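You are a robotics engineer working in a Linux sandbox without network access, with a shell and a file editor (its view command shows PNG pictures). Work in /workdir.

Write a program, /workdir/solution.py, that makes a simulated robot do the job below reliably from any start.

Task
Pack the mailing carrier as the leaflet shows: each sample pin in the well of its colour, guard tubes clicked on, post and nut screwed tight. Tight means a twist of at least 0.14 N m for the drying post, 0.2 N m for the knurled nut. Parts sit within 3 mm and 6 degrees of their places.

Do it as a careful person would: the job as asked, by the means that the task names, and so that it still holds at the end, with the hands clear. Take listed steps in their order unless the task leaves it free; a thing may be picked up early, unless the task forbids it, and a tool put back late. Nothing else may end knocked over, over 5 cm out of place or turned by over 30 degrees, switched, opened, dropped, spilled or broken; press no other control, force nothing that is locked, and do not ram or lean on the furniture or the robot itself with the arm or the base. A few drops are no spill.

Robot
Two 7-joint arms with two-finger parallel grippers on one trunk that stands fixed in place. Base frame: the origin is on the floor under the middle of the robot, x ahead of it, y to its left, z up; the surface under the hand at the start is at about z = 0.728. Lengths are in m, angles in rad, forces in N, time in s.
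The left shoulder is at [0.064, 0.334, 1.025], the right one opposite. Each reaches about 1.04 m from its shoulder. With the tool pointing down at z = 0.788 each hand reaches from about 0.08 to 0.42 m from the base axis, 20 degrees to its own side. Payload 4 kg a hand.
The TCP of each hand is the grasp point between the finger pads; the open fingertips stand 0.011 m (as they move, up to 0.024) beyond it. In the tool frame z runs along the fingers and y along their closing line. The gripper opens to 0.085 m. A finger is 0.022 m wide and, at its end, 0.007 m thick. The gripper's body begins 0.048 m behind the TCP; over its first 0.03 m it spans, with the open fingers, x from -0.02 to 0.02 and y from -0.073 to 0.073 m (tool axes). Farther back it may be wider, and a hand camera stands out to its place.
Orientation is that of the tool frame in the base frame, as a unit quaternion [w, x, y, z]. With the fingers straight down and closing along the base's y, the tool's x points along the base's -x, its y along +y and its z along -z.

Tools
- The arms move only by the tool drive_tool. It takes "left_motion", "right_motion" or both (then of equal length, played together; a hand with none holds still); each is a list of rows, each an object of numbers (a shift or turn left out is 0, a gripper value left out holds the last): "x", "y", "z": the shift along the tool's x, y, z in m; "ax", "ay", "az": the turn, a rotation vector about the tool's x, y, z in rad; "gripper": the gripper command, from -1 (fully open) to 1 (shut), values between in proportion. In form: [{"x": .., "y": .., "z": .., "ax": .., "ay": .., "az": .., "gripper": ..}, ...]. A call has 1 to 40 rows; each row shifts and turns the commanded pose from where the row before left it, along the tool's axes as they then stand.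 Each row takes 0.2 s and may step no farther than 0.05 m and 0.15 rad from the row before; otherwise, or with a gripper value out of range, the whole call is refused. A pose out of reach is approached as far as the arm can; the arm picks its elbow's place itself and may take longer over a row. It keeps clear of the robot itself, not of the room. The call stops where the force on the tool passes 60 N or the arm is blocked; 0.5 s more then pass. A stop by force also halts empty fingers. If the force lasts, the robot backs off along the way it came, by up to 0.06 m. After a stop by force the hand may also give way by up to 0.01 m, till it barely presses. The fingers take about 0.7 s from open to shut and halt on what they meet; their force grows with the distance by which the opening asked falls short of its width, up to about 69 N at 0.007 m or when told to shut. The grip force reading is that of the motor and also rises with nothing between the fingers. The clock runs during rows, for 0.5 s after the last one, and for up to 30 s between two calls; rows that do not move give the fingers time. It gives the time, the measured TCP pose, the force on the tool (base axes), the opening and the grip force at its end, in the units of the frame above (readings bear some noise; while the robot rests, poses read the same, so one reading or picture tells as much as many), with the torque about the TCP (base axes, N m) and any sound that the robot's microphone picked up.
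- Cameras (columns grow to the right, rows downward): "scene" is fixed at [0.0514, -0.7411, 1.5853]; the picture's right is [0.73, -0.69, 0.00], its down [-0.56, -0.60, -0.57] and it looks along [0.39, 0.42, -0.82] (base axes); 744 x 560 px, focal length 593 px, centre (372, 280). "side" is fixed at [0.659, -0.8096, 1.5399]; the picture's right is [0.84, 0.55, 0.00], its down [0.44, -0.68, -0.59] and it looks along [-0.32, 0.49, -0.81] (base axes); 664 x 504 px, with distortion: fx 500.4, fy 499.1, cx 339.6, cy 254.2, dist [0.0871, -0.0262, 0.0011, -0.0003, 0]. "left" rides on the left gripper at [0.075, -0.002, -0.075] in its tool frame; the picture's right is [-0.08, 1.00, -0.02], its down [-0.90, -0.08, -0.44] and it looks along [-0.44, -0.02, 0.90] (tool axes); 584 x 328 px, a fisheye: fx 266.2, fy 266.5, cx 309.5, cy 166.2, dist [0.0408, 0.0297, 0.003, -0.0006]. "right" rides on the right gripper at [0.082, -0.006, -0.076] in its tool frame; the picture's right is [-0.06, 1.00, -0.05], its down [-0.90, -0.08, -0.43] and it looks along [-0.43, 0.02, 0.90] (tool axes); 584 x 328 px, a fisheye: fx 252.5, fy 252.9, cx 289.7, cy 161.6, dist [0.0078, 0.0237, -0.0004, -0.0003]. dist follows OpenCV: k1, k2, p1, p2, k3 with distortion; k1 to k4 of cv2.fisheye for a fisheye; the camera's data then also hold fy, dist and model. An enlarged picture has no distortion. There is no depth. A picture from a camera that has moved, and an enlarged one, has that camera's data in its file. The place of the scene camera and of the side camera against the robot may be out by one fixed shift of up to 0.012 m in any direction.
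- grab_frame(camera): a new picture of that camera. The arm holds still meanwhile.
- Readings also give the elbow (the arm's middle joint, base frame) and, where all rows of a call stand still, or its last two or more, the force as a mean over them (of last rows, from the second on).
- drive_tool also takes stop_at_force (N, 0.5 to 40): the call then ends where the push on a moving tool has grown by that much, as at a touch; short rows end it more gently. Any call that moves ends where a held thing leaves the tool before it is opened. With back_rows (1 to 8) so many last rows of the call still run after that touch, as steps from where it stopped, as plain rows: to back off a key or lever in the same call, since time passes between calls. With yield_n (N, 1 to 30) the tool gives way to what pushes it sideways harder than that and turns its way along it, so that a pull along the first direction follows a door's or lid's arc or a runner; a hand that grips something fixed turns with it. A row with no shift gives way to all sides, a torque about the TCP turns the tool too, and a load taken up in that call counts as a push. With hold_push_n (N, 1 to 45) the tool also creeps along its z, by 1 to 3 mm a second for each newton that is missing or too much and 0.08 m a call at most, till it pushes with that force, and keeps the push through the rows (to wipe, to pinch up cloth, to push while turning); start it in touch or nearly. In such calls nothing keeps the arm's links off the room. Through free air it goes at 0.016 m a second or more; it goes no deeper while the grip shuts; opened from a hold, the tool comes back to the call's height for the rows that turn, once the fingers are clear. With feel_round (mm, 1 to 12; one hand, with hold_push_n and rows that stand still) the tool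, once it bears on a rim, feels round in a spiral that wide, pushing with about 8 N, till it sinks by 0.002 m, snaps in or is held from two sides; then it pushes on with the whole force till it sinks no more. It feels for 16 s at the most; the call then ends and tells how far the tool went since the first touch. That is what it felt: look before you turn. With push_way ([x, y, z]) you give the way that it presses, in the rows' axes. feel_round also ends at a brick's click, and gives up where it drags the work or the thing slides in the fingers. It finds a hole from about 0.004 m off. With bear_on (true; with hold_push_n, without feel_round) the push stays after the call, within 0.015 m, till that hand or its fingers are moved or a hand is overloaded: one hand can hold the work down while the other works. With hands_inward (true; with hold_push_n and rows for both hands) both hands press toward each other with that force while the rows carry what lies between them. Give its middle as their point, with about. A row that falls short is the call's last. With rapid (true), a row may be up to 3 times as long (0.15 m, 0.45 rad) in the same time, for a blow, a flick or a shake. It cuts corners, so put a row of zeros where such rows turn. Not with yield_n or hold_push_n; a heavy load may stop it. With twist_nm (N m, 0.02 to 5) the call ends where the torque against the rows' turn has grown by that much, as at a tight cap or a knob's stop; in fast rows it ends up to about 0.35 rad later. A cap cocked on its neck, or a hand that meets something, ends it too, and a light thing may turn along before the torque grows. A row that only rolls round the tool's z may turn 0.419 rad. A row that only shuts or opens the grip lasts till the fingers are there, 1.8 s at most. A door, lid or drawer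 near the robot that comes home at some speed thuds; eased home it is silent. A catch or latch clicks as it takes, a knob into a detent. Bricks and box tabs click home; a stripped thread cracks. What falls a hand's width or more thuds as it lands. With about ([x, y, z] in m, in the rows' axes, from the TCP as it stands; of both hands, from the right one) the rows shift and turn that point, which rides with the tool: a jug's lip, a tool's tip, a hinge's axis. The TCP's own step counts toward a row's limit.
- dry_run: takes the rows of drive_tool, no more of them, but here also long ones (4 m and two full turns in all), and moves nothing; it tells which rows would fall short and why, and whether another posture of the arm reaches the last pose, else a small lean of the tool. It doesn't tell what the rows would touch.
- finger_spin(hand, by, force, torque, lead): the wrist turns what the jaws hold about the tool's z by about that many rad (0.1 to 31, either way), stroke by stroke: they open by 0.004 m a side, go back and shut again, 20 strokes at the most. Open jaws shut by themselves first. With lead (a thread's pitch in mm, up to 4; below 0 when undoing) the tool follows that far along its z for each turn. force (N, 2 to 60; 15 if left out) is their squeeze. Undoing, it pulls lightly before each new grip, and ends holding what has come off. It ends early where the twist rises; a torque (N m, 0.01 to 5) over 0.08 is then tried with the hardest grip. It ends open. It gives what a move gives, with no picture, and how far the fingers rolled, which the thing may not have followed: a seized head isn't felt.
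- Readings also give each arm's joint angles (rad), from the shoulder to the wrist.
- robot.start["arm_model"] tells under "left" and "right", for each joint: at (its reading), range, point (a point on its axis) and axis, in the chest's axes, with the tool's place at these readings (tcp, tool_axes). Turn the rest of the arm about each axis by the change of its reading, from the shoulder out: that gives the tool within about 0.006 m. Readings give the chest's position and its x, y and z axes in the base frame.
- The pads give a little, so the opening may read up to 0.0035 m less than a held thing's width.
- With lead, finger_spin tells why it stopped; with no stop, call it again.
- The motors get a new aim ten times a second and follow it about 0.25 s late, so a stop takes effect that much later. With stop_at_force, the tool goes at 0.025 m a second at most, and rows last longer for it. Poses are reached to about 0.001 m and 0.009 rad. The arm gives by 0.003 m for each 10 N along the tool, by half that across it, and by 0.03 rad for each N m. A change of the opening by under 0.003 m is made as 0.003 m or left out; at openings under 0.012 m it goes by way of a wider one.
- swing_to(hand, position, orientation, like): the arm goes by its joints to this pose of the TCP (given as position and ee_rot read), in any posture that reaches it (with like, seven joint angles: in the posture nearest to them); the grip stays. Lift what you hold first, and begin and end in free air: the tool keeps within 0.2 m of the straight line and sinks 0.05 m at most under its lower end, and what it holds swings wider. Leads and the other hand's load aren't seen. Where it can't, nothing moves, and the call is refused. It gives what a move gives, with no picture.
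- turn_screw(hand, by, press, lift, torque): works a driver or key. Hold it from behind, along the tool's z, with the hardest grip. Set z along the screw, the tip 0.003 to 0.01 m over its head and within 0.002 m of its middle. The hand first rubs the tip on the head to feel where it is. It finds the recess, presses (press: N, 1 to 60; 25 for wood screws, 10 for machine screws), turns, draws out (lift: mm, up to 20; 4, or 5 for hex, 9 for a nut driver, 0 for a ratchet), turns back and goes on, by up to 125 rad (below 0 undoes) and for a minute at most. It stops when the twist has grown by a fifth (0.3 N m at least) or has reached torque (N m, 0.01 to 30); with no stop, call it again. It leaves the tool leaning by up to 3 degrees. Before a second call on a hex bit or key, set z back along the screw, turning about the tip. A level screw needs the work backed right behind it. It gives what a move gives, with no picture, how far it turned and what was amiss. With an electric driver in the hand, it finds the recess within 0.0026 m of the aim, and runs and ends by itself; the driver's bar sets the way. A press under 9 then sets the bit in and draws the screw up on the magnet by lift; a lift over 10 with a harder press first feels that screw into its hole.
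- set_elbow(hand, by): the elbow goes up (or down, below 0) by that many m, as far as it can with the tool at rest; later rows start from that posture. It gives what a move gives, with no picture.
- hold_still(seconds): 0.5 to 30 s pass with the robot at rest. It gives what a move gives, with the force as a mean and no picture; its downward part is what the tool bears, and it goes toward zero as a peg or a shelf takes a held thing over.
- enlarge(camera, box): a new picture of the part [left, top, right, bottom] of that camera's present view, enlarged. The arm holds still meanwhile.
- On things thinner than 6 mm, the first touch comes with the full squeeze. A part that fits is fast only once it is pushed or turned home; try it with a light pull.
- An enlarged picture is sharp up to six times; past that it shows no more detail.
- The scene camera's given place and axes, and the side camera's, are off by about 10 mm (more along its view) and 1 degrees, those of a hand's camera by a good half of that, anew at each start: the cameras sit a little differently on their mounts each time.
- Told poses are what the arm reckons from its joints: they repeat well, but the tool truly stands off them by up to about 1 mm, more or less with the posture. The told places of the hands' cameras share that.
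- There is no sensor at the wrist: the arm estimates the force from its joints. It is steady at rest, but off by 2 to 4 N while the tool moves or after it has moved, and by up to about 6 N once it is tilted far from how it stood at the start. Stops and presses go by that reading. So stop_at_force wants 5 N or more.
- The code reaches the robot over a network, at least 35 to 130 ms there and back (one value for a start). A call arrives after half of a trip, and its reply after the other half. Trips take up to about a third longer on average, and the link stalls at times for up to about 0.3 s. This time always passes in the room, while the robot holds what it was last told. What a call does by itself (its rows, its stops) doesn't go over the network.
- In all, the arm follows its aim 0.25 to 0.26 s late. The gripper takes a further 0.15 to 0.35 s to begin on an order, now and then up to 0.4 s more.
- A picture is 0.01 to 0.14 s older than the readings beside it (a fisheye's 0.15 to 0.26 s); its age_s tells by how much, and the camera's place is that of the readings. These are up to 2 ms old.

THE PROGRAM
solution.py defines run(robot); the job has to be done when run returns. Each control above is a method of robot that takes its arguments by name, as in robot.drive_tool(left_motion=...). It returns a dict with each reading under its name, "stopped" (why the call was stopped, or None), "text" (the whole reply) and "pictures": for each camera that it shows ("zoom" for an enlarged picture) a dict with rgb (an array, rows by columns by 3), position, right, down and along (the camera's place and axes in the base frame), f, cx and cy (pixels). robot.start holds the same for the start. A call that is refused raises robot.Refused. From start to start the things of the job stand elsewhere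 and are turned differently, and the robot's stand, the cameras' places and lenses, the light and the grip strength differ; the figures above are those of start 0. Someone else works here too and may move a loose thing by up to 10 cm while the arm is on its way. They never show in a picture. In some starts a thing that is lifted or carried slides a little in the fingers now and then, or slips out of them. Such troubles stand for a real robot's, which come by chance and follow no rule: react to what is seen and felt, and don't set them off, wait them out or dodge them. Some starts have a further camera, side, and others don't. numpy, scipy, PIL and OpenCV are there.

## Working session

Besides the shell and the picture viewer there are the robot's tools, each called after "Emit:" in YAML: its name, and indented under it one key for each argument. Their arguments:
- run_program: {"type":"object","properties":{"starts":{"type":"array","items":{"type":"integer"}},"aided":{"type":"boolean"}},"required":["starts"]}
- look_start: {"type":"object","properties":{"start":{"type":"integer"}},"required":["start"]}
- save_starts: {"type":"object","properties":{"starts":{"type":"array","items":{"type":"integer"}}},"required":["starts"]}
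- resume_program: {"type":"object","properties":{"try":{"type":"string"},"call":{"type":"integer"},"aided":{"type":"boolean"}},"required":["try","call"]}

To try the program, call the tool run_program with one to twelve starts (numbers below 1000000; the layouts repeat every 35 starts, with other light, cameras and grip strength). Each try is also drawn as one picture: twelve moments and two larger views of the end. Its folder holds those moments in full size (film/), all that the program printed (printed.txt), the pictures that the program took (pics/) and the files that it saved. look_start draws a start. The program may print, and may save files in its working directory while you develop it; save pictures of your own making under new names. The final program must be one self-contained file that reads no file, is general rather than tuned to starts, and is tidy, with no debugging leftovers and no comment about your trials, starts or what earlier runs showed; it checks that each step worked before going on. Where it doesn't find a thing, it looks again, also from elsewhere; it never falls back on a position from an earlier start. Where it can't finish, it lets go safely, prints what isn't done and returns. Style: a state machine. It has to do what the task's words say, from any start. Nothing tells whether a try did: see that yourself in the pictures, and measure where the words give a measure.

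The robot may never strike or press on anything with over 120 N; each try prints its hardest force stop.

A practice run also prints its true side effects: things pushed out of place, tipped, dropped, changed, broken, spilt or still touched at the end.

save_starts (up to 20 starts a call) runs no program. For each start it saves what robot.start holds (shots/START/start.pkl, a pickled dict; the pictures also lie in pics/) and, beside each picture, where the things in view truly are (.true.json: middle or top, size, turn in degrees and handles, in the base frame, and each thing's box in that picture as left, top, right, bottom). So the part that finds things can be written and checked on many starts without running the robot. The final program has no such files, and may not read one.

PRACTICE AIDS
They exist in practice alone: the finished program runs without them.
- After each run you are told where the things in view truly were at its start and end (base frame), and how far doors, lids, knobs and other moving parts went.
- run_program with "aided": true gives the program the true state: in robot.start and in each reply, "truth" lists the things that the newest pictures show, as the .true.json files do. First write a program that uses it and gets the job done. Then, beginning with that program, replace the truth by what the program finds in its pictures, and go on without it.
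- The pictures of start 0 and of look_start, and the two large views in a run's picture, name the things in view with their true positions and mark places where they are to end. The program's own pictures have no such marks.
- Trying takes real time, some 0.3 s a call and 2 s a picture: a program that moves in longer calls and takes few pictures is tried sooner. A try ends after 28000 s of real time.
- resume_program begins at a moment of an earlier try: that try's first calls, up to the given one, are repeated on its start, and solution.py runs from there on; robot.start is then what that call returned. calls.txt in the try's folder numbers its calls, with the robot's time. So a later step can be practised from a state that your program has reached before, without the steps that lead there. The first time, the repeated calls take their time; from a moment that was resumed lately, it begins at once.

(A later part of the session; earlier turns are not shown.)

```bash
cd /workdir && cat src/90_machine.py | head -520
```

```text
# ---------------------------------------------------------------------------------------------
# The state machine
# ---------------------------------------------------------------------------------------------

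class Packer:
    """Each state is a method that does its piece, checks it and returns the next state.

    find_base > calibrate > find_leaflet, and then for each of the leaflet's steps:
    choose (> search, inspect) > approach > take > carry > align > insert > fasten > check.
    From fasten, a tube goes by click (> press_cap), the post and the nut by screw > tighten.
    A part that has to be turned over or got out of the way goes from carry to set_down.
    Any Setback leads to recover (> find_carrier), and too many in a row to give_up. The end is finish.
    """

    PATIENCE = 14

    def __init__(self, robot):
        self.cell = Cell(robot)
        self.steps = leaflet_steps(1.0)
        self.survey = self.planner = self.plan = self.way_back = self.agenda = self.uncovered = None
        self.inspected, self.undone = [], []
        self.attempts = self.not_found = 0

    def run(self):
        state = self.find_base
        while state:
            try:
                state = state() if self.attempts < self.PATIENCE else self.give_up()
            except (Setback, np.linalg.LinAlgError) as setback:
                print(f"{state.__name__}: {setback}")
                self.attempts += 1
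                state = self.recover
        print("not done: " + ", ".join(step.kind for step in self.undone) if self.undone
              else "the carrier is packed")

    @property
    def arm(self):
        return self.plan.grip.arm

    # Getting to know the table

    def find_base(self):
        cell = self.cell
        between = flat(np.mean([arm.chain.shoulder for arm in cell.arms], axis=0)) + [0.52, 0, cell.table]
        for offset in ((0, 0, 0), (0, -0.24, 0), (0, 0.24, 0), (-0.2, 0.12, 0), (-0.2, -0.12, 0), (0.12, 0, 0)):
            arm = cell.look_down(between + offset, 0.45)
            picture = arm and arm.look(between + offset, 0.23)
            pose = picture and spot_carrier(picture, SHAPES["base"], between + offset, 0.18,
                                            np.arange(-0.05, 0.06, 0.01))
            if pose:
                cell.carrier = Part("base", SHAPES["base"], pose)
                cell.clutter = cell.unknown_ground()
                return self.calibrate
        raise Setback("the carrier base was not found")

    def calibrate(self):
        cell = self.cell
        shape, guess, middle = cell.carrier.shape, cell.carrier.pose, cell.carrier.middle
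        sightings, hues = {arm: [] for arm in cell.arms}, {arm: [] for arm in cell.arms}
        for arm in sorted(cell.arms, key=lambda arm: length(arm.tool.p - middle)):
            poses = cell.viewpoints(arm, middle, (-25, -5, 15, 35), (0.23, 0.3, 0.4), (-0.3, 0.3))
            for pose in telling_views(arm, middle, poses, 7):
                cell.travel(arm, pose)
                picture = arm.look(middle, 0.085)
                found = picture and spot_carrier(picture, shape, guess.p, 0.04, np.arange(-0.03, 0.035, 0.01))
                if found:
                    sixths = np.round(azimuth_of((found.R.T @ guess.R)[:, 0]) / (60 * DEG))
                    found = found.rolled(sixths * 60 * DEG)
                    sightings[arm].append((camera_pose(picture.data), picture.camera.inverse() @ found))
                    hues[arm].append(well_hues(picture, shape, found))
            if len(sightings[arm]) < 4:
                raise Setback("the base could not be measured from enough sides")
        corrections, pose, scale = solve_mounts(list(sightings.values()), guess)
        for arm, correction in zip(cell.arms, corrections):
            arm.correction = correction
        shapes = {kind: shape.scaled(scale) for kind, shape in SHAPES.items()}
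        cell.carrier, cell.table = Part("base", shapes["base"], pose), pose.p[2]
        self.steps, self.uncovered = leaflet_steps(scale), shapes["base"]
        self.planner = Planner(cell, scale)
        self.survey = Survey(cell, shapes, {arm: middle_hue(seen) for arm, seen in hues.items()}, self.steps)
        return self.find_leaflet

    def find_leaflet(self):
        behind = self.cell.carrier.pose.p + [0.1, 0, 0]
        arm = self.cell.look_down(behind, 0.55)
        if arm:
            self.survey.map_from(arm, behind, 0.33)
        return self.choose

    def find_carrier(self):
        """Finds the carrier again when it has been moved; the colours of its wells tell its turn."""
        carrier = self.cell.carrier
        arm = self.cell.look_down(carrier.pose.p, 0.36 + 0.02 * self.attempts, self.arm)
        picture = arm and arm.look(carrier.middle, 0.17)
        pose = picture and spot_carrier(picture, self.uncovered, carrier.pose.p, 0.13, levels=[0.0],
                                        sixths=6, least_support=0.42)
        if not pose:
            raise Setback("the carrier was not found again")
        level = Pose(flat(pose.p) + UP * self.cell.table, turn(UP * azimuth_of(pose.R[:, 0])))
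        carrier.support, carrier.pose = 1.0, min(map(level.rolled, around(6)), key=lambda pose: np.nansum(
            hue_gap(well_hues(picture, self.survey.shapes["base"], pose), self.survey.hues[arm])))
        return self.choose

    def search(self):
        if self.agenda is None:
            self.agenda = self.survey.agenda()
        if self.agenda:
            self.agenda.pop(0)()
        else:
            self.not_found = self.survey.missing()
            self.attempts += 3
        return self.choose

    def inspect(self):
        """Looks again at the ground where the hand is about to go."""
        places = [self.plan.part.middle] if self.plan.step else [self.plan.goal.p, self.plan.part.middle]
        for place in places:
            if not near_any(place, self.inspected, 0.03):
                self.survey.inspect(place, self.arm)
                self.inspected.append(place)
                return self.choose
        return self.approach

    # Fetching a part

    def due(self, part):
        """The step that the part can serve now; of several, the one farthest from the robot."""
        def vacant(step):
            seated = replace(part, pose=Pose(self.seat(step), np.eye(3)))
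            return not any(other.support and other is not part and other.overlaps(seated) for other in self.cell.parts)

        steps = [step for step in self.steps if step.kind == self.steps[0].kind and step.sort == part.sort]
        return max(filter(vacant, steps), key=lambda step: self.seat(step)[0], default=None)

    def seat(self, step):
        return self.cell.carrier.pose.outward(step.seat)

    def precedence(self, part):
        return (self.survey.doubts(part), not self.cell.aboard(part), not part.pose.upright,
                not near_any(part.middle, self.inspected, 0.03), length(part.middle - self.cell.carrier.middle))

    def choose(self):
        if not self.steps:
            return self.finish
        if self.survey.missing() > self.not_found:
            return self.search
        cell, plans = self.cell, []
        self.agenda, self.not_found = None, self.survey.missing()
        parts = [part for part in cell.parts if part.support and self.due(part)]
        for part in sorted(parts, key=self.precedence):
            plans.append(self.planner.plan(part, self.due(part), cell.arms))
            if plans[-1] and (cell.aboard(part) or plans[-1].cost < (0.5 if part.pose.upright else 1.6) * DETOUR):
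                break
        plan = cheapest(plans)
        if not plan or plan.grip.cost > MAKESHIFT:
            plan = next(filter(None, map(self.planner.make_room, parts)), plan)
        if not plan:
            self.survey.fallen.add(self.steps[0].kind)
            self.not_found = 0
            for part in parts:
                self.survey.inspect(part.middle, None)
            raise Setback(f"there is no {self.steps[0].kind} that can be taken")
        self.plan = plan
        return self.inspect

    def approach(self):
        """Hovers over the part and plans anew from a close look. A part that is not due is merely in the way."""
        arm, kind, grip, was_due = self.arm, self.plan.part.kind, self.plan.grip, self.due(self.plan.part)
        self.cell.travel(arm, grip.tool.shifted(UP * HOVER), grip.opening)
        part = self.survey.confirm(arm, self.plan.part)
        if not part or (was_due and not self.due(part)):
            raise Setback(f"the {kind} is not where it was")
        plan = (self.planner.plan(part, self.due(part), [arm]) if was_due else
                self.planner.put_away(part, self.planner.usable_grips(part, [arm]), [self.plan.footing]))
        if not plan:
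            raise Setback(f"the {kind} cannot be taken as planned")
        self.plan = plan
        return self.take

    def take(self):
        arm, part, grip = self.arm, self.plan.part, self.plan.grip
        self.cell.travel(arm, grip.tool.shifted(UP * HOVER), grip.opening)
        arm.move(grip.tool.shifted(UP * 0.03), step=0.015)
        picture = arm.look(part.middle, part.shape.reach + 0.008)
        fit = fit_resting(picture, part.shape, part.pose, screens=[self.cell.carrier])
        shift = fit.pose.outward(part.shape.middle) - part.middle
        if fit.support < 0.5 or length(shift) > 4 * MM:
            raise Setback(f"the {part.kind} has shifted")
        part.pose, goal = fit.pose, grip.tool.shifted(shift)
        self.planner.tried.append(grip)
        arm.move(goal.shifted(UP * 0.025), goal, step=0.005, stop_at_force=7)
        if length(arm.tool.p - goal.p) > 3 * MM:
            raise Setback("the fingers met something")
        arm.sounds, self.way_back = "", Plan(part, grip, goal, part.footing)
        self.close_fingers()
        self.planner.note_place(part.footing)
        return self.fasten if self.on_seat() else self.carry

    def close_fingers(self):
        arm, part = self.arm, self.plan.part
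        arm.load, arm.in_hand = part, arm.tool.inverse() @ part.pose
        arm.grip(self.plan.grip.width - HANDLING[part.kind].squeeze * MM)
        if arm.squeeze < 4 or (arm.squeeze < 15 and part.kind != "washer"):
            arm.grip(arm.opening - (HANDLING[part.kind].squeeze + 2) * MM)
        if not self.holding():
            raise Setback(f"the {part.kind} is not between the fingers")

    def holding(self):
        return self.arm.squeeze > 3 and abs(self.arm.opening - self.plan.grip.width) < 0.4 * self.plan.grip.width

    def measure_load(self):
        """Sees how the part sits in the fingers; it may have slid or swung between them, and rubber squashes."""
        arm, part = self.arm, self.arm.load
        part.pose = arm.tool @ arm.in_hand
        picture = arm.look(part.middle, part.shape.reach + 0.008)
        if not picture or not self.holding():
            raise Setback(f"the {part.kind} has left the fingers")
        squashes = [0.0] + [1.01 - arm.opening / self.plan.grip.width] * (part.kind == "washer")
        fit = max((fit_held(picture, part.shape, arm.in_hand, squash) for squash in squashes),
                  key=lambda fit: fit.support)
        if fit.support < 0.45:
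            part.support = 0.0
            raise Setback(f"the {part.kind} does not show in the fingers")
        arm.in_hand, part.pose = picture.tool.inverse() @ fit.pose, fit.pose

    def measure_carrier(self):
        """Measures the base and what stands on it. They show through the cover, too."""
        arm, carrier, shape = self.arm, self.cell.carrier, self.uncovered
        picture = arm.look(carrier.pose.outward(shape.middle), shape.reach)
        screens = [arm.load] if arm.load and arm.load.kind != "cover" else []
        guesses = (carrier.pose.rolled(-angle * DEG) for angle in sorted(range(-28, 29, 4), key=abs))
        fit = best_fit(picture, shape, guesses, [5 * MM, 5 * MM, 2 * MM, 1e-5, 1e-5, 0.1],
                       carrier.support - 0.06, screens=screens)
        if fit.support < (0.4 if self.plan.part.kind in UNDER_COVER else 0.25):
            carrier.support = 0.0
            raise Setback("the carrier is not where it was")
        carrier.pose, carrier.support = fit.pose, fit.support

    def carry(self):
        """Brings the part toward its seat; if it or the carrier has been lost from sight, to a free place."""
        arm, part = self.arm, self.plan.part
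        arm.rise(0.04, step=0.012)
        step = part.support and self.cell.carrier.support and self.due(part)
        if step:
            self.measure_load()
        part.pose, held = arm.tool @ arm.in_hand, replace(self.plan.grip, tool=arm.tool)
        planned = [] if self.plan.step else [self.plan.footing]
        self.plan = ((step and self.planner.plan(part, step, [arm], held))
                     or self.planner.put_away(part, [held], planned + self.planner.rest_places(part)) or self.way_back)
        step = self.plan.step
        self.cell.travel(arm, self.plan.goal.shifted(UP * (self.planner.clear_height(step) if step else 0.03)))
        return self.align if step else self.set_down

    def tool_for(self, foot):
        """The tool pose at which the held part stands upright on foot."""
        held = self.arm.tool @ self.arm.in_hand
        return self.arm.tool.turned(turn_onto(held.axis, UP), held.p).shifted(foot - held.p)

    def let_go(self, then=()):
        arm = self.arm
        arm.ease_off()
        if arm.load:
            arm.load.pose, arm.load = arm.tool @ arm.in_hand, None
        arm.drive([arm.grip_row(self.plan.grip.opening), *then])

    def set_down(self):
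        arm, part, footing = self.arm, self.plan.part, self.plan.footing
        if part.support:
            self.measure_load()
        part.pose = arm.tool @ arm.in_hand
        goal = self.tool_for(footing) if part.pose.upright else arm.tool.shifted(UP * (footing - part.footing))
        if arm.move(goal.shifted(UP * 0.012), step=0.005, stop_at_force=8):
            arm.move(goal.shifted(-UP * 0.5 * MM), step=0.002, stop_at_force=6)
        self.let_go()
        arm.rise(0.05, step=0.012)
        self.attempts += 1
        return self.choose

    # Fitting a part

    def align(self):
        arm, entry = self.arm, HANDLING[self.plan.part.kind].entry * self.planner.mm
        for height in (entry + 0.008, entry + 0.002):
            self.measure_load()
            self.measure_carrier()
            goal = self.tool_for(self.seat(self.plan.step))
            arm.move(goal.shifted(UP * max((arm.aim.p - goal.p)[2], height)), goal.shifted(UP * height), step=0.008)
        return self.insert

    def height(self):
        """How far the part is over its seat."""
        return (self.plan.part.pose.p - self.seat(self.plan.step))[2]

    def on_seat(self):
        """Whether the part is as far onto its seat as it goes without being pressed or turned."""
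        part, step = self.plan.part, self.plan.step
        return (step and near_any(part.pose.p, [self.seat(step)], 3 * MM)
                and self.height() < HANDLING[part.kind].entered * self.planner.mm)

    def insert(self):
        """Lowers the part onto its seat. Where it catches on a rim, it is wiggled or felt in."""
        arm, part = self.arm, self.plan.part
        for coax in (self.wiggle, self.wiggle, arm.feel_in):
            part.pose, goal = arm.tool @ arm.in_hand, self.tool_for(self.seat(self.plan.step))
            arm.move(goal.shifted(UP * self.height()), goal.shifted(-UP * 1.5 * MM),
                     step=0.004 if part.kind == "cover" else 0.002, stop_at_force=8)
            part.pose = arm.tool @ arm.in_hand
            if not self.on_seat():
                coax()
                arm.ease_off()
            self.measure_load()
            self.measure_carrier()
            if self.on_seat():
                return self.fasten
        raise Setback(f"the {part.kind} does not go onto its seat")

    def wiggle(self):
        self.arm.press(8, self.arm.rows_round(self.plan.part.pose.p, (-0.11, 0.11, 0), 0.06))

    def fasten(self):
        return {"tube": self.click, "post": self.screw, "nut": self.screw}.get(self.plan.part.kind, self.check)

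    def press_home(self):
        """Presses harder and harder, until the snap is heard or the fingers slide. Tells if it was heard."""
        arm, level = self.arm, self.arm.tool.p[2]
        for push in (14, 22, 30, 38, 45):
            if "snap" in arm.sounds or arm.tool.p[2] < level - 5 * MM:
                break
            if push == 22:
                arm.grip(0.0)
            arm.press(push)
        return "snap" in arm.sounds

    def click(self):
        return self.check if self.press_home() else self.press_cap

    def press_cap(self):
        """Presses on the tube's cap with the tips of the shut fingers."""
        arm = self.arm
        cap = self.seat(self.plan.step) + UP * self.plan.part.shape.height
        self.let_go()
        arm.rise(0.04, step=0.012)
        arm.grip(0.0)
        lowest = arm.tool.outward(np.array([-11 * MM * np.clip(6 * arm.tool.R[2, 0], -1, 1), 0, fingertip(0.0)]))
        goal = arm.tool.shifted(cap - lowest)
        arm.move(goal.shifted(UP * 0.008), goal.shifted(-UP * 2 * MM), step=0.002, stop_at_force=7)
        self.press_home()
        arm.ease_off()
        arm.rise(0.01)
        return self.check

    def free_turn(self, way, tool=None):
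        """How far the hand can go round the seat that way, 1 being the way that tightens."""
        arm, seat, obstacles = self.arm, self.seat(self.plan.step), self.cell.obstacles(self.plan.part)
        boxes = arm.boxes(self.plan.grip.opening)[4:]
        limit = max(1.8 - way * arm.chain.signs[6] * arm.joints[6], 0.0)
        for angle in np.arange(0, limit, 0.1):
            pose = (tool or arm.aim).swung(way * (angle + 0.1), seat)
            if arm.chain.posture(pose) is None or self.cell.gaps(pose, boxes, obstacles)[0].min() < 3 * MM:
                return angle
        return limit

    def stroke(self, angle, turn_step=0.14):
        return self.arm.rows_round(self.seat(self.plan.step), np.linspace(0, angle, 20)[1:], turn_step)

    def measure_fitted(self, heights):
        """Measures the part where it is on the carrier, starting from those heights over its seat."""
        part = self.plan.part
        self.measure_carrier()
        guesses = [Pose(self.seat(self.plan.step) + UP * height, np.eye(3)) for height in heights]
        picture = self.arm.look(guesses[0].outward(part.shape.middle), part.shape.reach + 0.008)
        fit = best_fit(picture, part.shape, guesses, [0.5 * MM, 0.5 * MM, 4 * MM, 0.03, 0.03, 0.01], 0.75,
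                       screens=[self.cell.carrier])
        if fit.support < 0.45:
            raise Setback(f"the {part.kind} does not show on its seat")
        part.pose = fit.pose

    def wind_back(self):
        self.let_go(then=self.stroke(-self.free_turn(-1)))

    def take_again(self):
        """Lets go of the part on its thread, winds back and takes it anew; if it is far off, with a leaning hand."""
        arm, height = self.arm, self.height()
        self.wind_back()
        self.measure_fitted(height + np.array([0, -2, 2]) * MM)
        plumb = replace(self.plan.part, pose=Pose(self.seat(self.plan.step) + UP * self.height(), np.eye(3)))
        tools = [self.planner.standing_grip(plumb, azimuth_of(arm.tool.R[:, 0]), tilt * DEG).tool
                 for tilt in (0, 7, 14, 21)]
        arm.move(max((tool for tool in tools if arm.chain.posture(tool.shifted(UP * 8 * MM)) is not None),
                     key=lambda tool: self.free_turn(1, tool) - 3 * tool.R[2, 0], default=tools[-1]), step=0.004)
        self.close_fingers()

    def screw(self):
        """Runs the part down its thread, stroke by stroke, until it is about to bear."""
        arm, carrier, in_vain, lowest = self.arm, self.cell.carrier, 0.0, self.height()
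        start, slippery = carrier.pose.R[:, 0], False
        while self.height() > (1.6 if slippery else 1) * MM:
            angle = min(self.free_turn(1), (self.height() - 0.7 * MM) / THREAD_PITCH * 2 * np.pi)
            if slippery:
                arm.press(12, self.stroke(angle))
            else:
                arm.drive(arm.rows_through([arm.aim.shifted(-UP * 1.2 * MM)], 0.01) + self.stroke(angle))
            self.take_again()
            slippery |= angle_between(start, carrier.pose.R[:, 0]) > 1.5 * DEG
            in_vain += max(angle, 0.5)
            if self.height() < lowest - 0.4 * MM:
                in_vain, lowest = 0.0, self.height()
            if in_vain > 4 * np.pi:
                raise Setback(f"the {self.plan.part.kind} does not run down its thread")
        return self.tighten

    def idle_twist(self):
        """What the twist reads, on average, while the open hand goes round the way that tightens."""
        arm, readings = self.arm, []
        self.wind_back()
        for angle in [self.free_turn(1) / 16] * 12:
            arm.drive(self.stroke(angle, 0.06) + [{}] * 2)
            readings.append(arm.moment[2])
        self.take_again()
        return np.mean(readings)

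    def tighten(self):
        """Twists on in small steps, with the carrier pressed to the table so that it does not turn along."""
        arm, carrier, least = self.arm, self.cell.carrier, LEAST_TWIST[self.plan.part.kind]
        idle, push, twists = self.idle_twist(), 14, []
        for _ in range(60):
            slid = (self.seat(self.plan.step) - (arm.tool @ arm.in_hand).p)[2]
            if self.free_turn(1) < 0.25 or slid > 3.5 * MM:
                self.take_again()
            if not arm.pressing:
                arm.grip(0.0)
            before = carrier.pose.R[:, 0]
            arm.press(push, self.stroke(0.12 if twists and twists[0] > 1.5 * least else 0.25, 0.035), twist_nm=0.6)
            twists.insert(0, arm.moment[2] - idle)
            self.measure_carrier()
            counts = np.arange(len(twists)) + 1
            if (np.cumsum(twists) / counts - TWIST_DOUBT / np.sqrt(counts)).max() > 1.45 * least:
                return self.check
            if angle_between(before, carrier.pose.R[:, 0]) > 3 * DEG:
                push = min(push + 9, 41)
        if np.mean(twists[:20]) < least:
            raise Setback(f"the {self.plan.part.kind} does not get tight")
        return self.check

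    def check(self):
        step, part, carrier = self.plan.step, self.plan.part, self.cell.carrier
        self.let_go()
        self.arm.rise(0.05, step=0.012)
        self.measure_fitted([0, 3 * MM])
        if length(part.pose.p - self.seat(step)) > 2.8 * MM or angle_between(part.pose.axis, UP) > 4 * DEG:
            raise Setback(f"the {part.kind} is not home on its seat")
        carrier.shape = carrier.shape.joined(part.shape, step.seat)
        if part.kind in UNDER_COVER:
            self.uncovered = carrier.shape
        self.cell.parts.remove(part)
        self.steps.remove(step)
        self.attempts, self.inspected, self.planner.tried = 0, [], []
        return self.choose

    # Setbacks and the end

    def recover(self):
        """Finds out whether the part is still held, and gets the hand into free air."""
        self.inspected = []
        if self.plan is None:
            return self.choose if self.survey or not self.steps else self.find_base
        arm, part = self.arm, self.plan.part
        arm.ease_off()
        if arm.load and self.on_seat():
            self.let_go()
        elif arm.load and not self.holding():
            self.let_go()
            part.pose, part.support = part.shape.resting(part.pose.R, flat(part.middle) + UP * self.cell.table), 0.0
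        if arm.tool.p[2] < self.cell.table + 0.19:
            arm.rise(0.04, step=0.012)
        if arm.load:
            return self.carry
        return self.choose if self.cell.carrier.support or not self.steps else self.find_carrier

    def give_up(self):
        """Drops the steps that are left, so that a held part is put away; failing that, lowers it where it is."""
        self.attempts = self.PATIENCE - 4
        if self.steps:
            self.undone, self.steps[:] = list(self.steps), []
            return self.recover
        if self.plan and self.arm.load:
            self.arm.move(self.arm.aim.shifted(-UP * 0.3), step=0.005, stop_at_force=7)
            self.let_go()
            self.arm.rise(0.1, step=0.012)
        return None

    def finish(self):
        for arm in self.cell.arms:
            self.cell.park(arm)


def run(robot):
    Packer(robot).run()
```

```bash
cd /workdir && cat src/10_head.py src/50_arm.py
```

```text
"""Packs the mailing carrier: pins, guard tubes, drying post, cover, washer and nut.

Every part is a solid of revolution, so one edge fitter measures them all: on the table, in the
fingers and on the carrier. The hand cameras are calibrated on the carrier's base, which also gives
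the size of the kit and the height of the table. Everything else in the way is mapped by stereo.
The state machine that does the job is the class Packer at the end of this file.
"""
import itertools
from dataclasses import dataclass, replace
from functools import cached_property, partial

import cv2
import numpy as np
from scipy.optimize import least_squares
from scipy.spatial import cKDTree
from scipy.spatial.transform import Rotation

MM = 1e-3
DEG = np.pi / 180
UP = np.array([0.0, 0.0, 1.0])
ROUGH_TABLE_HEIGHT = 0.73
LEAFLET_HEIGHT = 0.27
WIDE_OPEN = 0.085
HOVER = 0.07


class Setback(Exception):
    """A step did not work; the state machine decides what to do about it."""


# ---------------------------------------------------------------------------------------------
# Geometry
# ---------------------------------------------------------------------------------------------

def length(v):
    return np.linalg.norm(v, axis=-1)


def unit(v):
    return v / np.maximum(length(v), 1e-12)[..., None]


def flat(v):
    return v * [1.0, 1.0, 0.0]


def near_any(point, places, distance):
    return any(length(flat(point - place)) < distance for place in places)


def heading(azimuth):
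    return np.stack([np.cos(azimuth), np.sin(azimuth), np.zeros_like(azimuth)], axis=-1)


def azimuth_of(v):
    return np.arctan2(v[..., 1], v[..., 0])


def around(count):
    return np.arange(count) * 2 * np.pi / count


def depth_within(points, spot, strays):
    """How far spot lies inside the points' outline, seen from above, with so many left out on each side."""
    reaches = np.sort((points - spot) @ heading(around(36)).T, axis=0)
    return reaches[-1 - strays].min() if len(points) > strays else -np.inf


def wrapped(angle):
    return (angle + np.pi) % (2 * np.pi) - np.pi


def angle_between(a, b):
    return np.arctan2(length(np.cross(a, b)), a @ b)


def on_level(eye, points, level):
    """Where the lines from eye through the points cross the level plane of that height."""
    return eye + (points - eye) * (level - eye[..., 2:]) / (points - eye)[..., 2:]


def turn(rotation_vector):
    return cv2.Rodrigues(np.asarray(rotation_vector, float))[0]


def turn_vector(matrix):
    return Rotation.from_matrix(matrix).as_rotvec()


def turn_onto(a, b):
    """The smallest rotation that takes the direction a to the direction b."""
    axis = np.cross(a, b)
    if length(axis) < 1e-9:
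        axis = np.cross(a, [0.6, 0.8, 0.1])
    return turn(unit(axis) * angle_between(a, b))


@dataclass(frozen=True, eq=False)
class Pose:
    p: np.ndarray
    R: np.ndarray

    @property
    def axis(self):
        return self.R[:, 2]

    @property
    def upright(self):
        return self.axis[2] > 0.7

    @property
    def lying(self):
        return abs(self.axis[2]) <= 0.7

    def close_to(self, other):
        return length(self.p - other.p) < 0.1 and length(turn_vector(self.R.T @ other.R)) < 0.3

    def outward(self, points):
        return points @ self.R.T + self.p

    def inward(self, points):
        return (points - self.p) @ self.R

    def __matmul__(self, other):
        return Pose(self.outward(other.p), self.R @ other.R)

    def inverse(self):
        return Pose(-self.p @ self.R, self.R.T)

    def shifted(self, by):
        return Pose(self.p + by, self.R)

    def turned(self, matrix, about):
        return Pose(about + matrix @ (self.p - about), matrix @ self.R)

    def swung(self, angle, about):
        return self.turned(turn(-UP * angle), about)

    def rolled(self, angle):
        return Pose(self.p, self.R @ turn(UP * angle))

    def toward(self, other, share):
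        return Pose(self.p + share * (other.p - self.p),
                    self.R @ turn(share * turn_vector(self.R.T @ other.R)))


# ---------------------------------------------------------------------------------------------
# The arms
# ---------------------------------------------------------------------------------------------

class Chain:
    """An arm reduced to shoulder, elbow and wrist: close enough to plan postures with."""

    LOW = np.array([-1.9, -0.6, -3.0, 0.36, -1.4, -1.9, -2.45])
    HIGH = np.array([1.5, 2.05, 3.0, 2.35, 1.4, 1.9, 2.45])

    def __init__(self, model, chest):
        link, points, axes = Pose(np.array(chest), np.eye(3)), [], []
        for angle, point, axis in zip(model["at"], np.array(model["point"]), np.array(model["axis"])):
            points.append(link.outward(point))
            axes.append(link.R @ unit(axis))
            link = link.turned(turn(-angle * axes[-1]), points[-1])
        stretched = link @ Pose(np.array(model["tcp"]), np.array(model["tool_axes"]).T)
        self.axes = np.round(axes)
        self.signs = self.axes.sum(axis=1)
        self.shoulder = flat(points[0]) + UP * points[1][2]
        self.links = np.diff([points[1][2], points[3][2], points[5][2], stretched.p[2]])
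        self.stretched = Rotation.from_matrix(stretched.R).as_matrix()
        self.failed_postures = []

    def forward(self, joints):
        p, R = self.shoulder, np.eye(3)
        for index, (angle, axis) in enumerate(zip(joints, self.axes)):
            R = R @ turn(angle * axis)
            if index % 2:
                p = p + R[:, 2] * self.links[index // 2]
        return Pose(p, R @ self.stretched)

    def joint_path(self, start, goal, count):
        """Joint angles from start to goal. The wrist bends over to its other side untwisted, or it would flip."""
        path = np.linspace(start, goal, count)
        if start[5] * goal[5] < 0:
            low, high = sorted((start, goal), key=lambda joints: joints[5])
            twist = np.interp(path[:, 5], [low[5], low[5] / 3, high[5] / 3, high[5]], [low[4], 0, 0, high[4]])
            limit = max(self.HIGH[6], abs(start[6]))
            path[:, 6] = np.clip(path[:, 6] + (path[:, 4] - twist) * np.cos(path[:, 5]), -limit, limit)
            path[:, 4] = twist
        return path

    def posture(self, tool):
        """Elbow-up joint angles for the pose, with room left to the joints' ends, or None."""
        upper, fore, hand = self.links
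        wrist = tool.p - hand * tool.axis - self.shoulder
        span = length(wrist)
        bend = (span ** 2 - upper ** 2 - fore ** 2) / (2 * upper * fore)
        if abs(bend) > 1:
            return None
        swing, elbow = azimuth_of(wrist), np.arccos(bend)
        lean = np.arccos(wrist[2] / span) - np.arctan2(fore * np.sin(elbow), upper + fore * bend)
        rest = (turn(UP * swing) @ turn([0, lean + elbow, 0])).T @ tool.R @ self.stretched.T
        side = np.copysign(1, rest[0, 2])
        joints = self.signs * [swing, lean, 0, elbow, azimuth_of(side * rest[:, 2]),
                               side * np.arccos(np.clip(rest[2, 2], -1, 1)),
                               np.arctan2(side * rest[2, 1], -side * rest[2, 0])]
        locked = abs(joints[5]) < 0.35 and abs(joints[4]) > 0.9
        return None if locked or (joints < self.LOW).any() or (joints > self.HIGH).any() else joints

    def strain(self, *tools):
        """How awkward the poses are for the arm; infinite when one is out of reach."""
        worst = 0.0
        for tool in tools:
            joints = self.posture(tool)
            if joints is None or any(np.abs(joints - failed).max() < 0.3 for failed in self.failed_postures):
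                return np.inf
            share = (2 * joints - self.LOW - self.HIGH) / (self.HIGH - self.LOW)
            worst = max(worst, float((share ** 6).sum()))
        return worst


class Arm:
    """One arm with its gripper and camera."""

    def __init__(self, robot, side):
        self.robot, self.side = robot, side
        self.chain = Chain(robot.start["arm_model"][side], robot.start["chest position"])
        self.lens = robot.start["pictures"][side]
        self.aim = self.load = self.in_hand = None
        self.pressing, self.sounds = False, ""
        self.note(robot.start)
        self.mounts = [self.tool.inverse() @ camera_pose(self.lens)]
        self.told_mount = self.mounts[0]
        self.correction = Pose(np.zeros(3), np.eye(3))

    @property
    def mount(self):
        """Where the camera truly sits in the tool frame."""
        return self.told_mount @ self.correction

    @property
    def tangled(self):
        """Whether the upper arm or the forearm has turned over."""
        return np.abs(self.joints[[2, 4]]).max() > 1.8

    def boxes(self, opening=None):
        return hand_boxes(self.opening if opening is None else opening, self.mount.p)

    def note(self, reply):
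        """Takes in a reply's readings. The commanded pose is not told, so it is tracked from them."""
        position, quaternion, joints, force, moment, self.opening, self.squeeze = (
            np.array(reply[f"{self.side}_{name}"]) for name in
            ("position", "ee_rot", "joint angles", "force", "moment", "opening", "finger_force"))
        self.reply, self.joints, self.force, self.moment = reply, joints, force, moment
        self.tool = Pose(position, Rotation.from_quat(np.roll(quaternion, -1)).as_matrix())
        on_track = (self.aim is not None and length(self.aim.p - position) < 1.8 * MM
                    and length(turn_vector(self.aim.R.T @ self.tool.R)) < 0.014)
        self.aim = self.aim.toward(self.tool, 0.35) if on_track else self.tool
        self.sounds += "".join(line for line in reply["text"].splitlines() if "heard" in line)
        self.settled = False
        return reply

    def settle(self):
        if not self.settled:
            self.note(self.command("hold_still", seconds=0.5))
            self.settled = True

    def command(self, name, **arguments):
        try:
            return getattr(self.robot, name)(**arguments)
        except self.robot.Refused as refusal:
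            raise Setback(f"{name} was refused: {refusal}") from refusal

    def drive(self, rows, **options):
        """Plays the rows. Returns whether they all ran."""
        for first in range(0, len(rows), 40):
            chunk = rows[first:first + 40]
            reply = self.command("drive_tool", **{f"{self.side}_motion": chunk}, **options)
            for row in chunk:
                self.aim = self.aim @ Pose(np.array([row.get(k, 0.0) for k in ("x", "y", "z")]),
                                           turn([row.get(k, 0.0) for k in ("ax", "ay", "az")]))
            self.note(reply)
            if reply["stopped"] or "out of reach" in reply["text"]:
                return False
        return True

    def rows_through(self, poses, step, turn_step=0.14):
        """Evenly paced rows along the line from the commanded pose through the poses."""
        poses = [self.aim, *poses]
        marks = np.cumsum([0] + [max(length(b.p - a.p) / step, length(turn_vector(a.R.T @ b.R)) / turn_step,
                                     1e-6) for a, b in itertools.pairwise(poses)])
        places = np.interp(np.linspace(0, marks[-1], int(np.ceil(marks[-1])) + 1), marks, range(len(poses)))
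        stops = [poses[i].toward(poses[i + 1], place - i)
                 for place, i in zip(places, np.minimum(places.astype(int), len(poses) - 2))]
        steps = (a.inverse() @ b for a, b in itertools.pairwise(stops))
        return [dict(zip(("x", "y", "z", "ax", "ay", "az"), map(float, [*s.p, *turn_vector(s.R)])))
                for s in steps]

    def move(self, *poses, step=0.03, **options):
        return self.drive(self.rows_through(poses, step), **options)

    def rise(self, height, step=0.03):
        if not self.move(self.aim.shifted(UP * height), step=step) and self.reply["stopped"]:
            raise Setback(self.reply["stopped"])

    def rows_round(self, point, angles, turn_step=0.14):
        """Rows that turn the hand round the plumb line through point, clockwise from above, to these angles."""
        return self.rows_through([self.aim.swung(angle, point) for angle in angles], 0.01, turn_step)

    def press(self, push, rows=(), **options):
        """Presses straight down with that force, plays the rows and reads the load at rest."""
        self.pressing = True
        self.drive([{}] * 4 + list(rows) + [{}] * 2, hold_push_n=push, push_way=(-self.tool.R[2]).tolist(), **options)

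    def feel_in(self):
        self.press(12, feel_round=3)

    def ease_off(self):
        """Takes the push off; else the hand would lunge once the fingers open."""
        if self.pressing:
            self.press(4)
            self.pressing = False

    def swing(self, pose):
        """Goes to the pose by the joints, into the plain posture. Returns whether the robot would."""
        quaternion = np.roll(Rotation.from_matrix(pose.R).as_quat(), 1)
        try:
            self.note(self.robot.swing_to(hand=self.side, position=pose.p.tolist(), orientation=quaternion.tolist(),
                                          like=self.chain.posture(pose).tolist()))
        except self.robot.Refused:
            return False
        return True

    def lift_elbow(self):
        if abs(self.joints[2]) > 0.5:
            self.note(self.command("set_elbow", hand=self.side, by=0.3))

    @staticmethod
    def grip_row(opening):
        return {"gripper": float(np.clip(1 - 2 * opening / WIDE_OPEN, -1, 1))}

    def grip(self, opening):
        self.drive([self.grip_row(opening)])

    def look(self, point, radius):
        """An enlarged picture of the ball around point, or None if the camera does not see it."""
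        self.settle()
        ray = (self.tool @ self.mount).inward(point)
        aside = np.tan(np.arcsin(min(radius / length(ray), 0.8))) * heading(around(12))
        rim = lens_pixels(self.lens, (aside + UP) @ turn_onto(UP, unit(ray)).T)
        size = np.array(self.lens["rgb"].shape[1::-1])
        low, high = np.clip(rim.min(axis=0), 0, size), np.clip(rim.max(axis=0), 0, size)
        if angle_between(ray, UP) > 58 * DEG or (high - low).min() < 0.4 * np.ptp(rim, axis=0).min():
            return None
        half = np.maximum((high - low) / 2, size[0] / 12)
        middle = np.clip((low + high) / 2, half, size - half)
        box = [int(round(edge)) for edge in (*(middle - half), *(middle + half))]
        data = self.command("enlarge", camera=self.side, box=box)["pictures"]["zoom"]
        self.mounts.append(self.tool.inverse() @ camera_pose(data))
        self.told_mount = self.told_mount.toward(self.mounts[-1], 1 / len(self.mounts))
        return self.posed(data, self.opening)

    def posed(self, data, opening):
        told = camera_pose(data)
        return Picture(data, told @ self.correction, told @ self.told_mount.inverse(),
                       self.boxes(opening)[:9])

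    def drawn_back(self, azimuth, reach):
        """The pose high over the table, fingers down, that far from the shoulder."""
        return Pose(flat(self.chain.shoulder) + reach * heading(azimuth) + UP * (ROUGH_TABLE_HEIGHT + 0.33),
                    tool_turn(azimuth, 0.0))

    def viewpoint(self, point, azimuth, tilt, distance, aside=0.0):
        """The tool pose that shows point clear of the fingers, aside rad off the picture's middle."""
        R = tool_turn(azimuth + azimuth_of(point - self.chain.shoulder), tilt)
        return Pose(point - R @ self.mount.outward(turn([0.18, aside, 0]) @ UP * distance), R)


def tool_turn(azimuth, tilt):
    """Fingers down with the camera toward azimuth; a positive tilt raises the camera's side."""
    x = heading(azimuth)
    return np.column_stack([x, np.cross(x, UP), -UP]) @ turn([0, tilt, 0])
```

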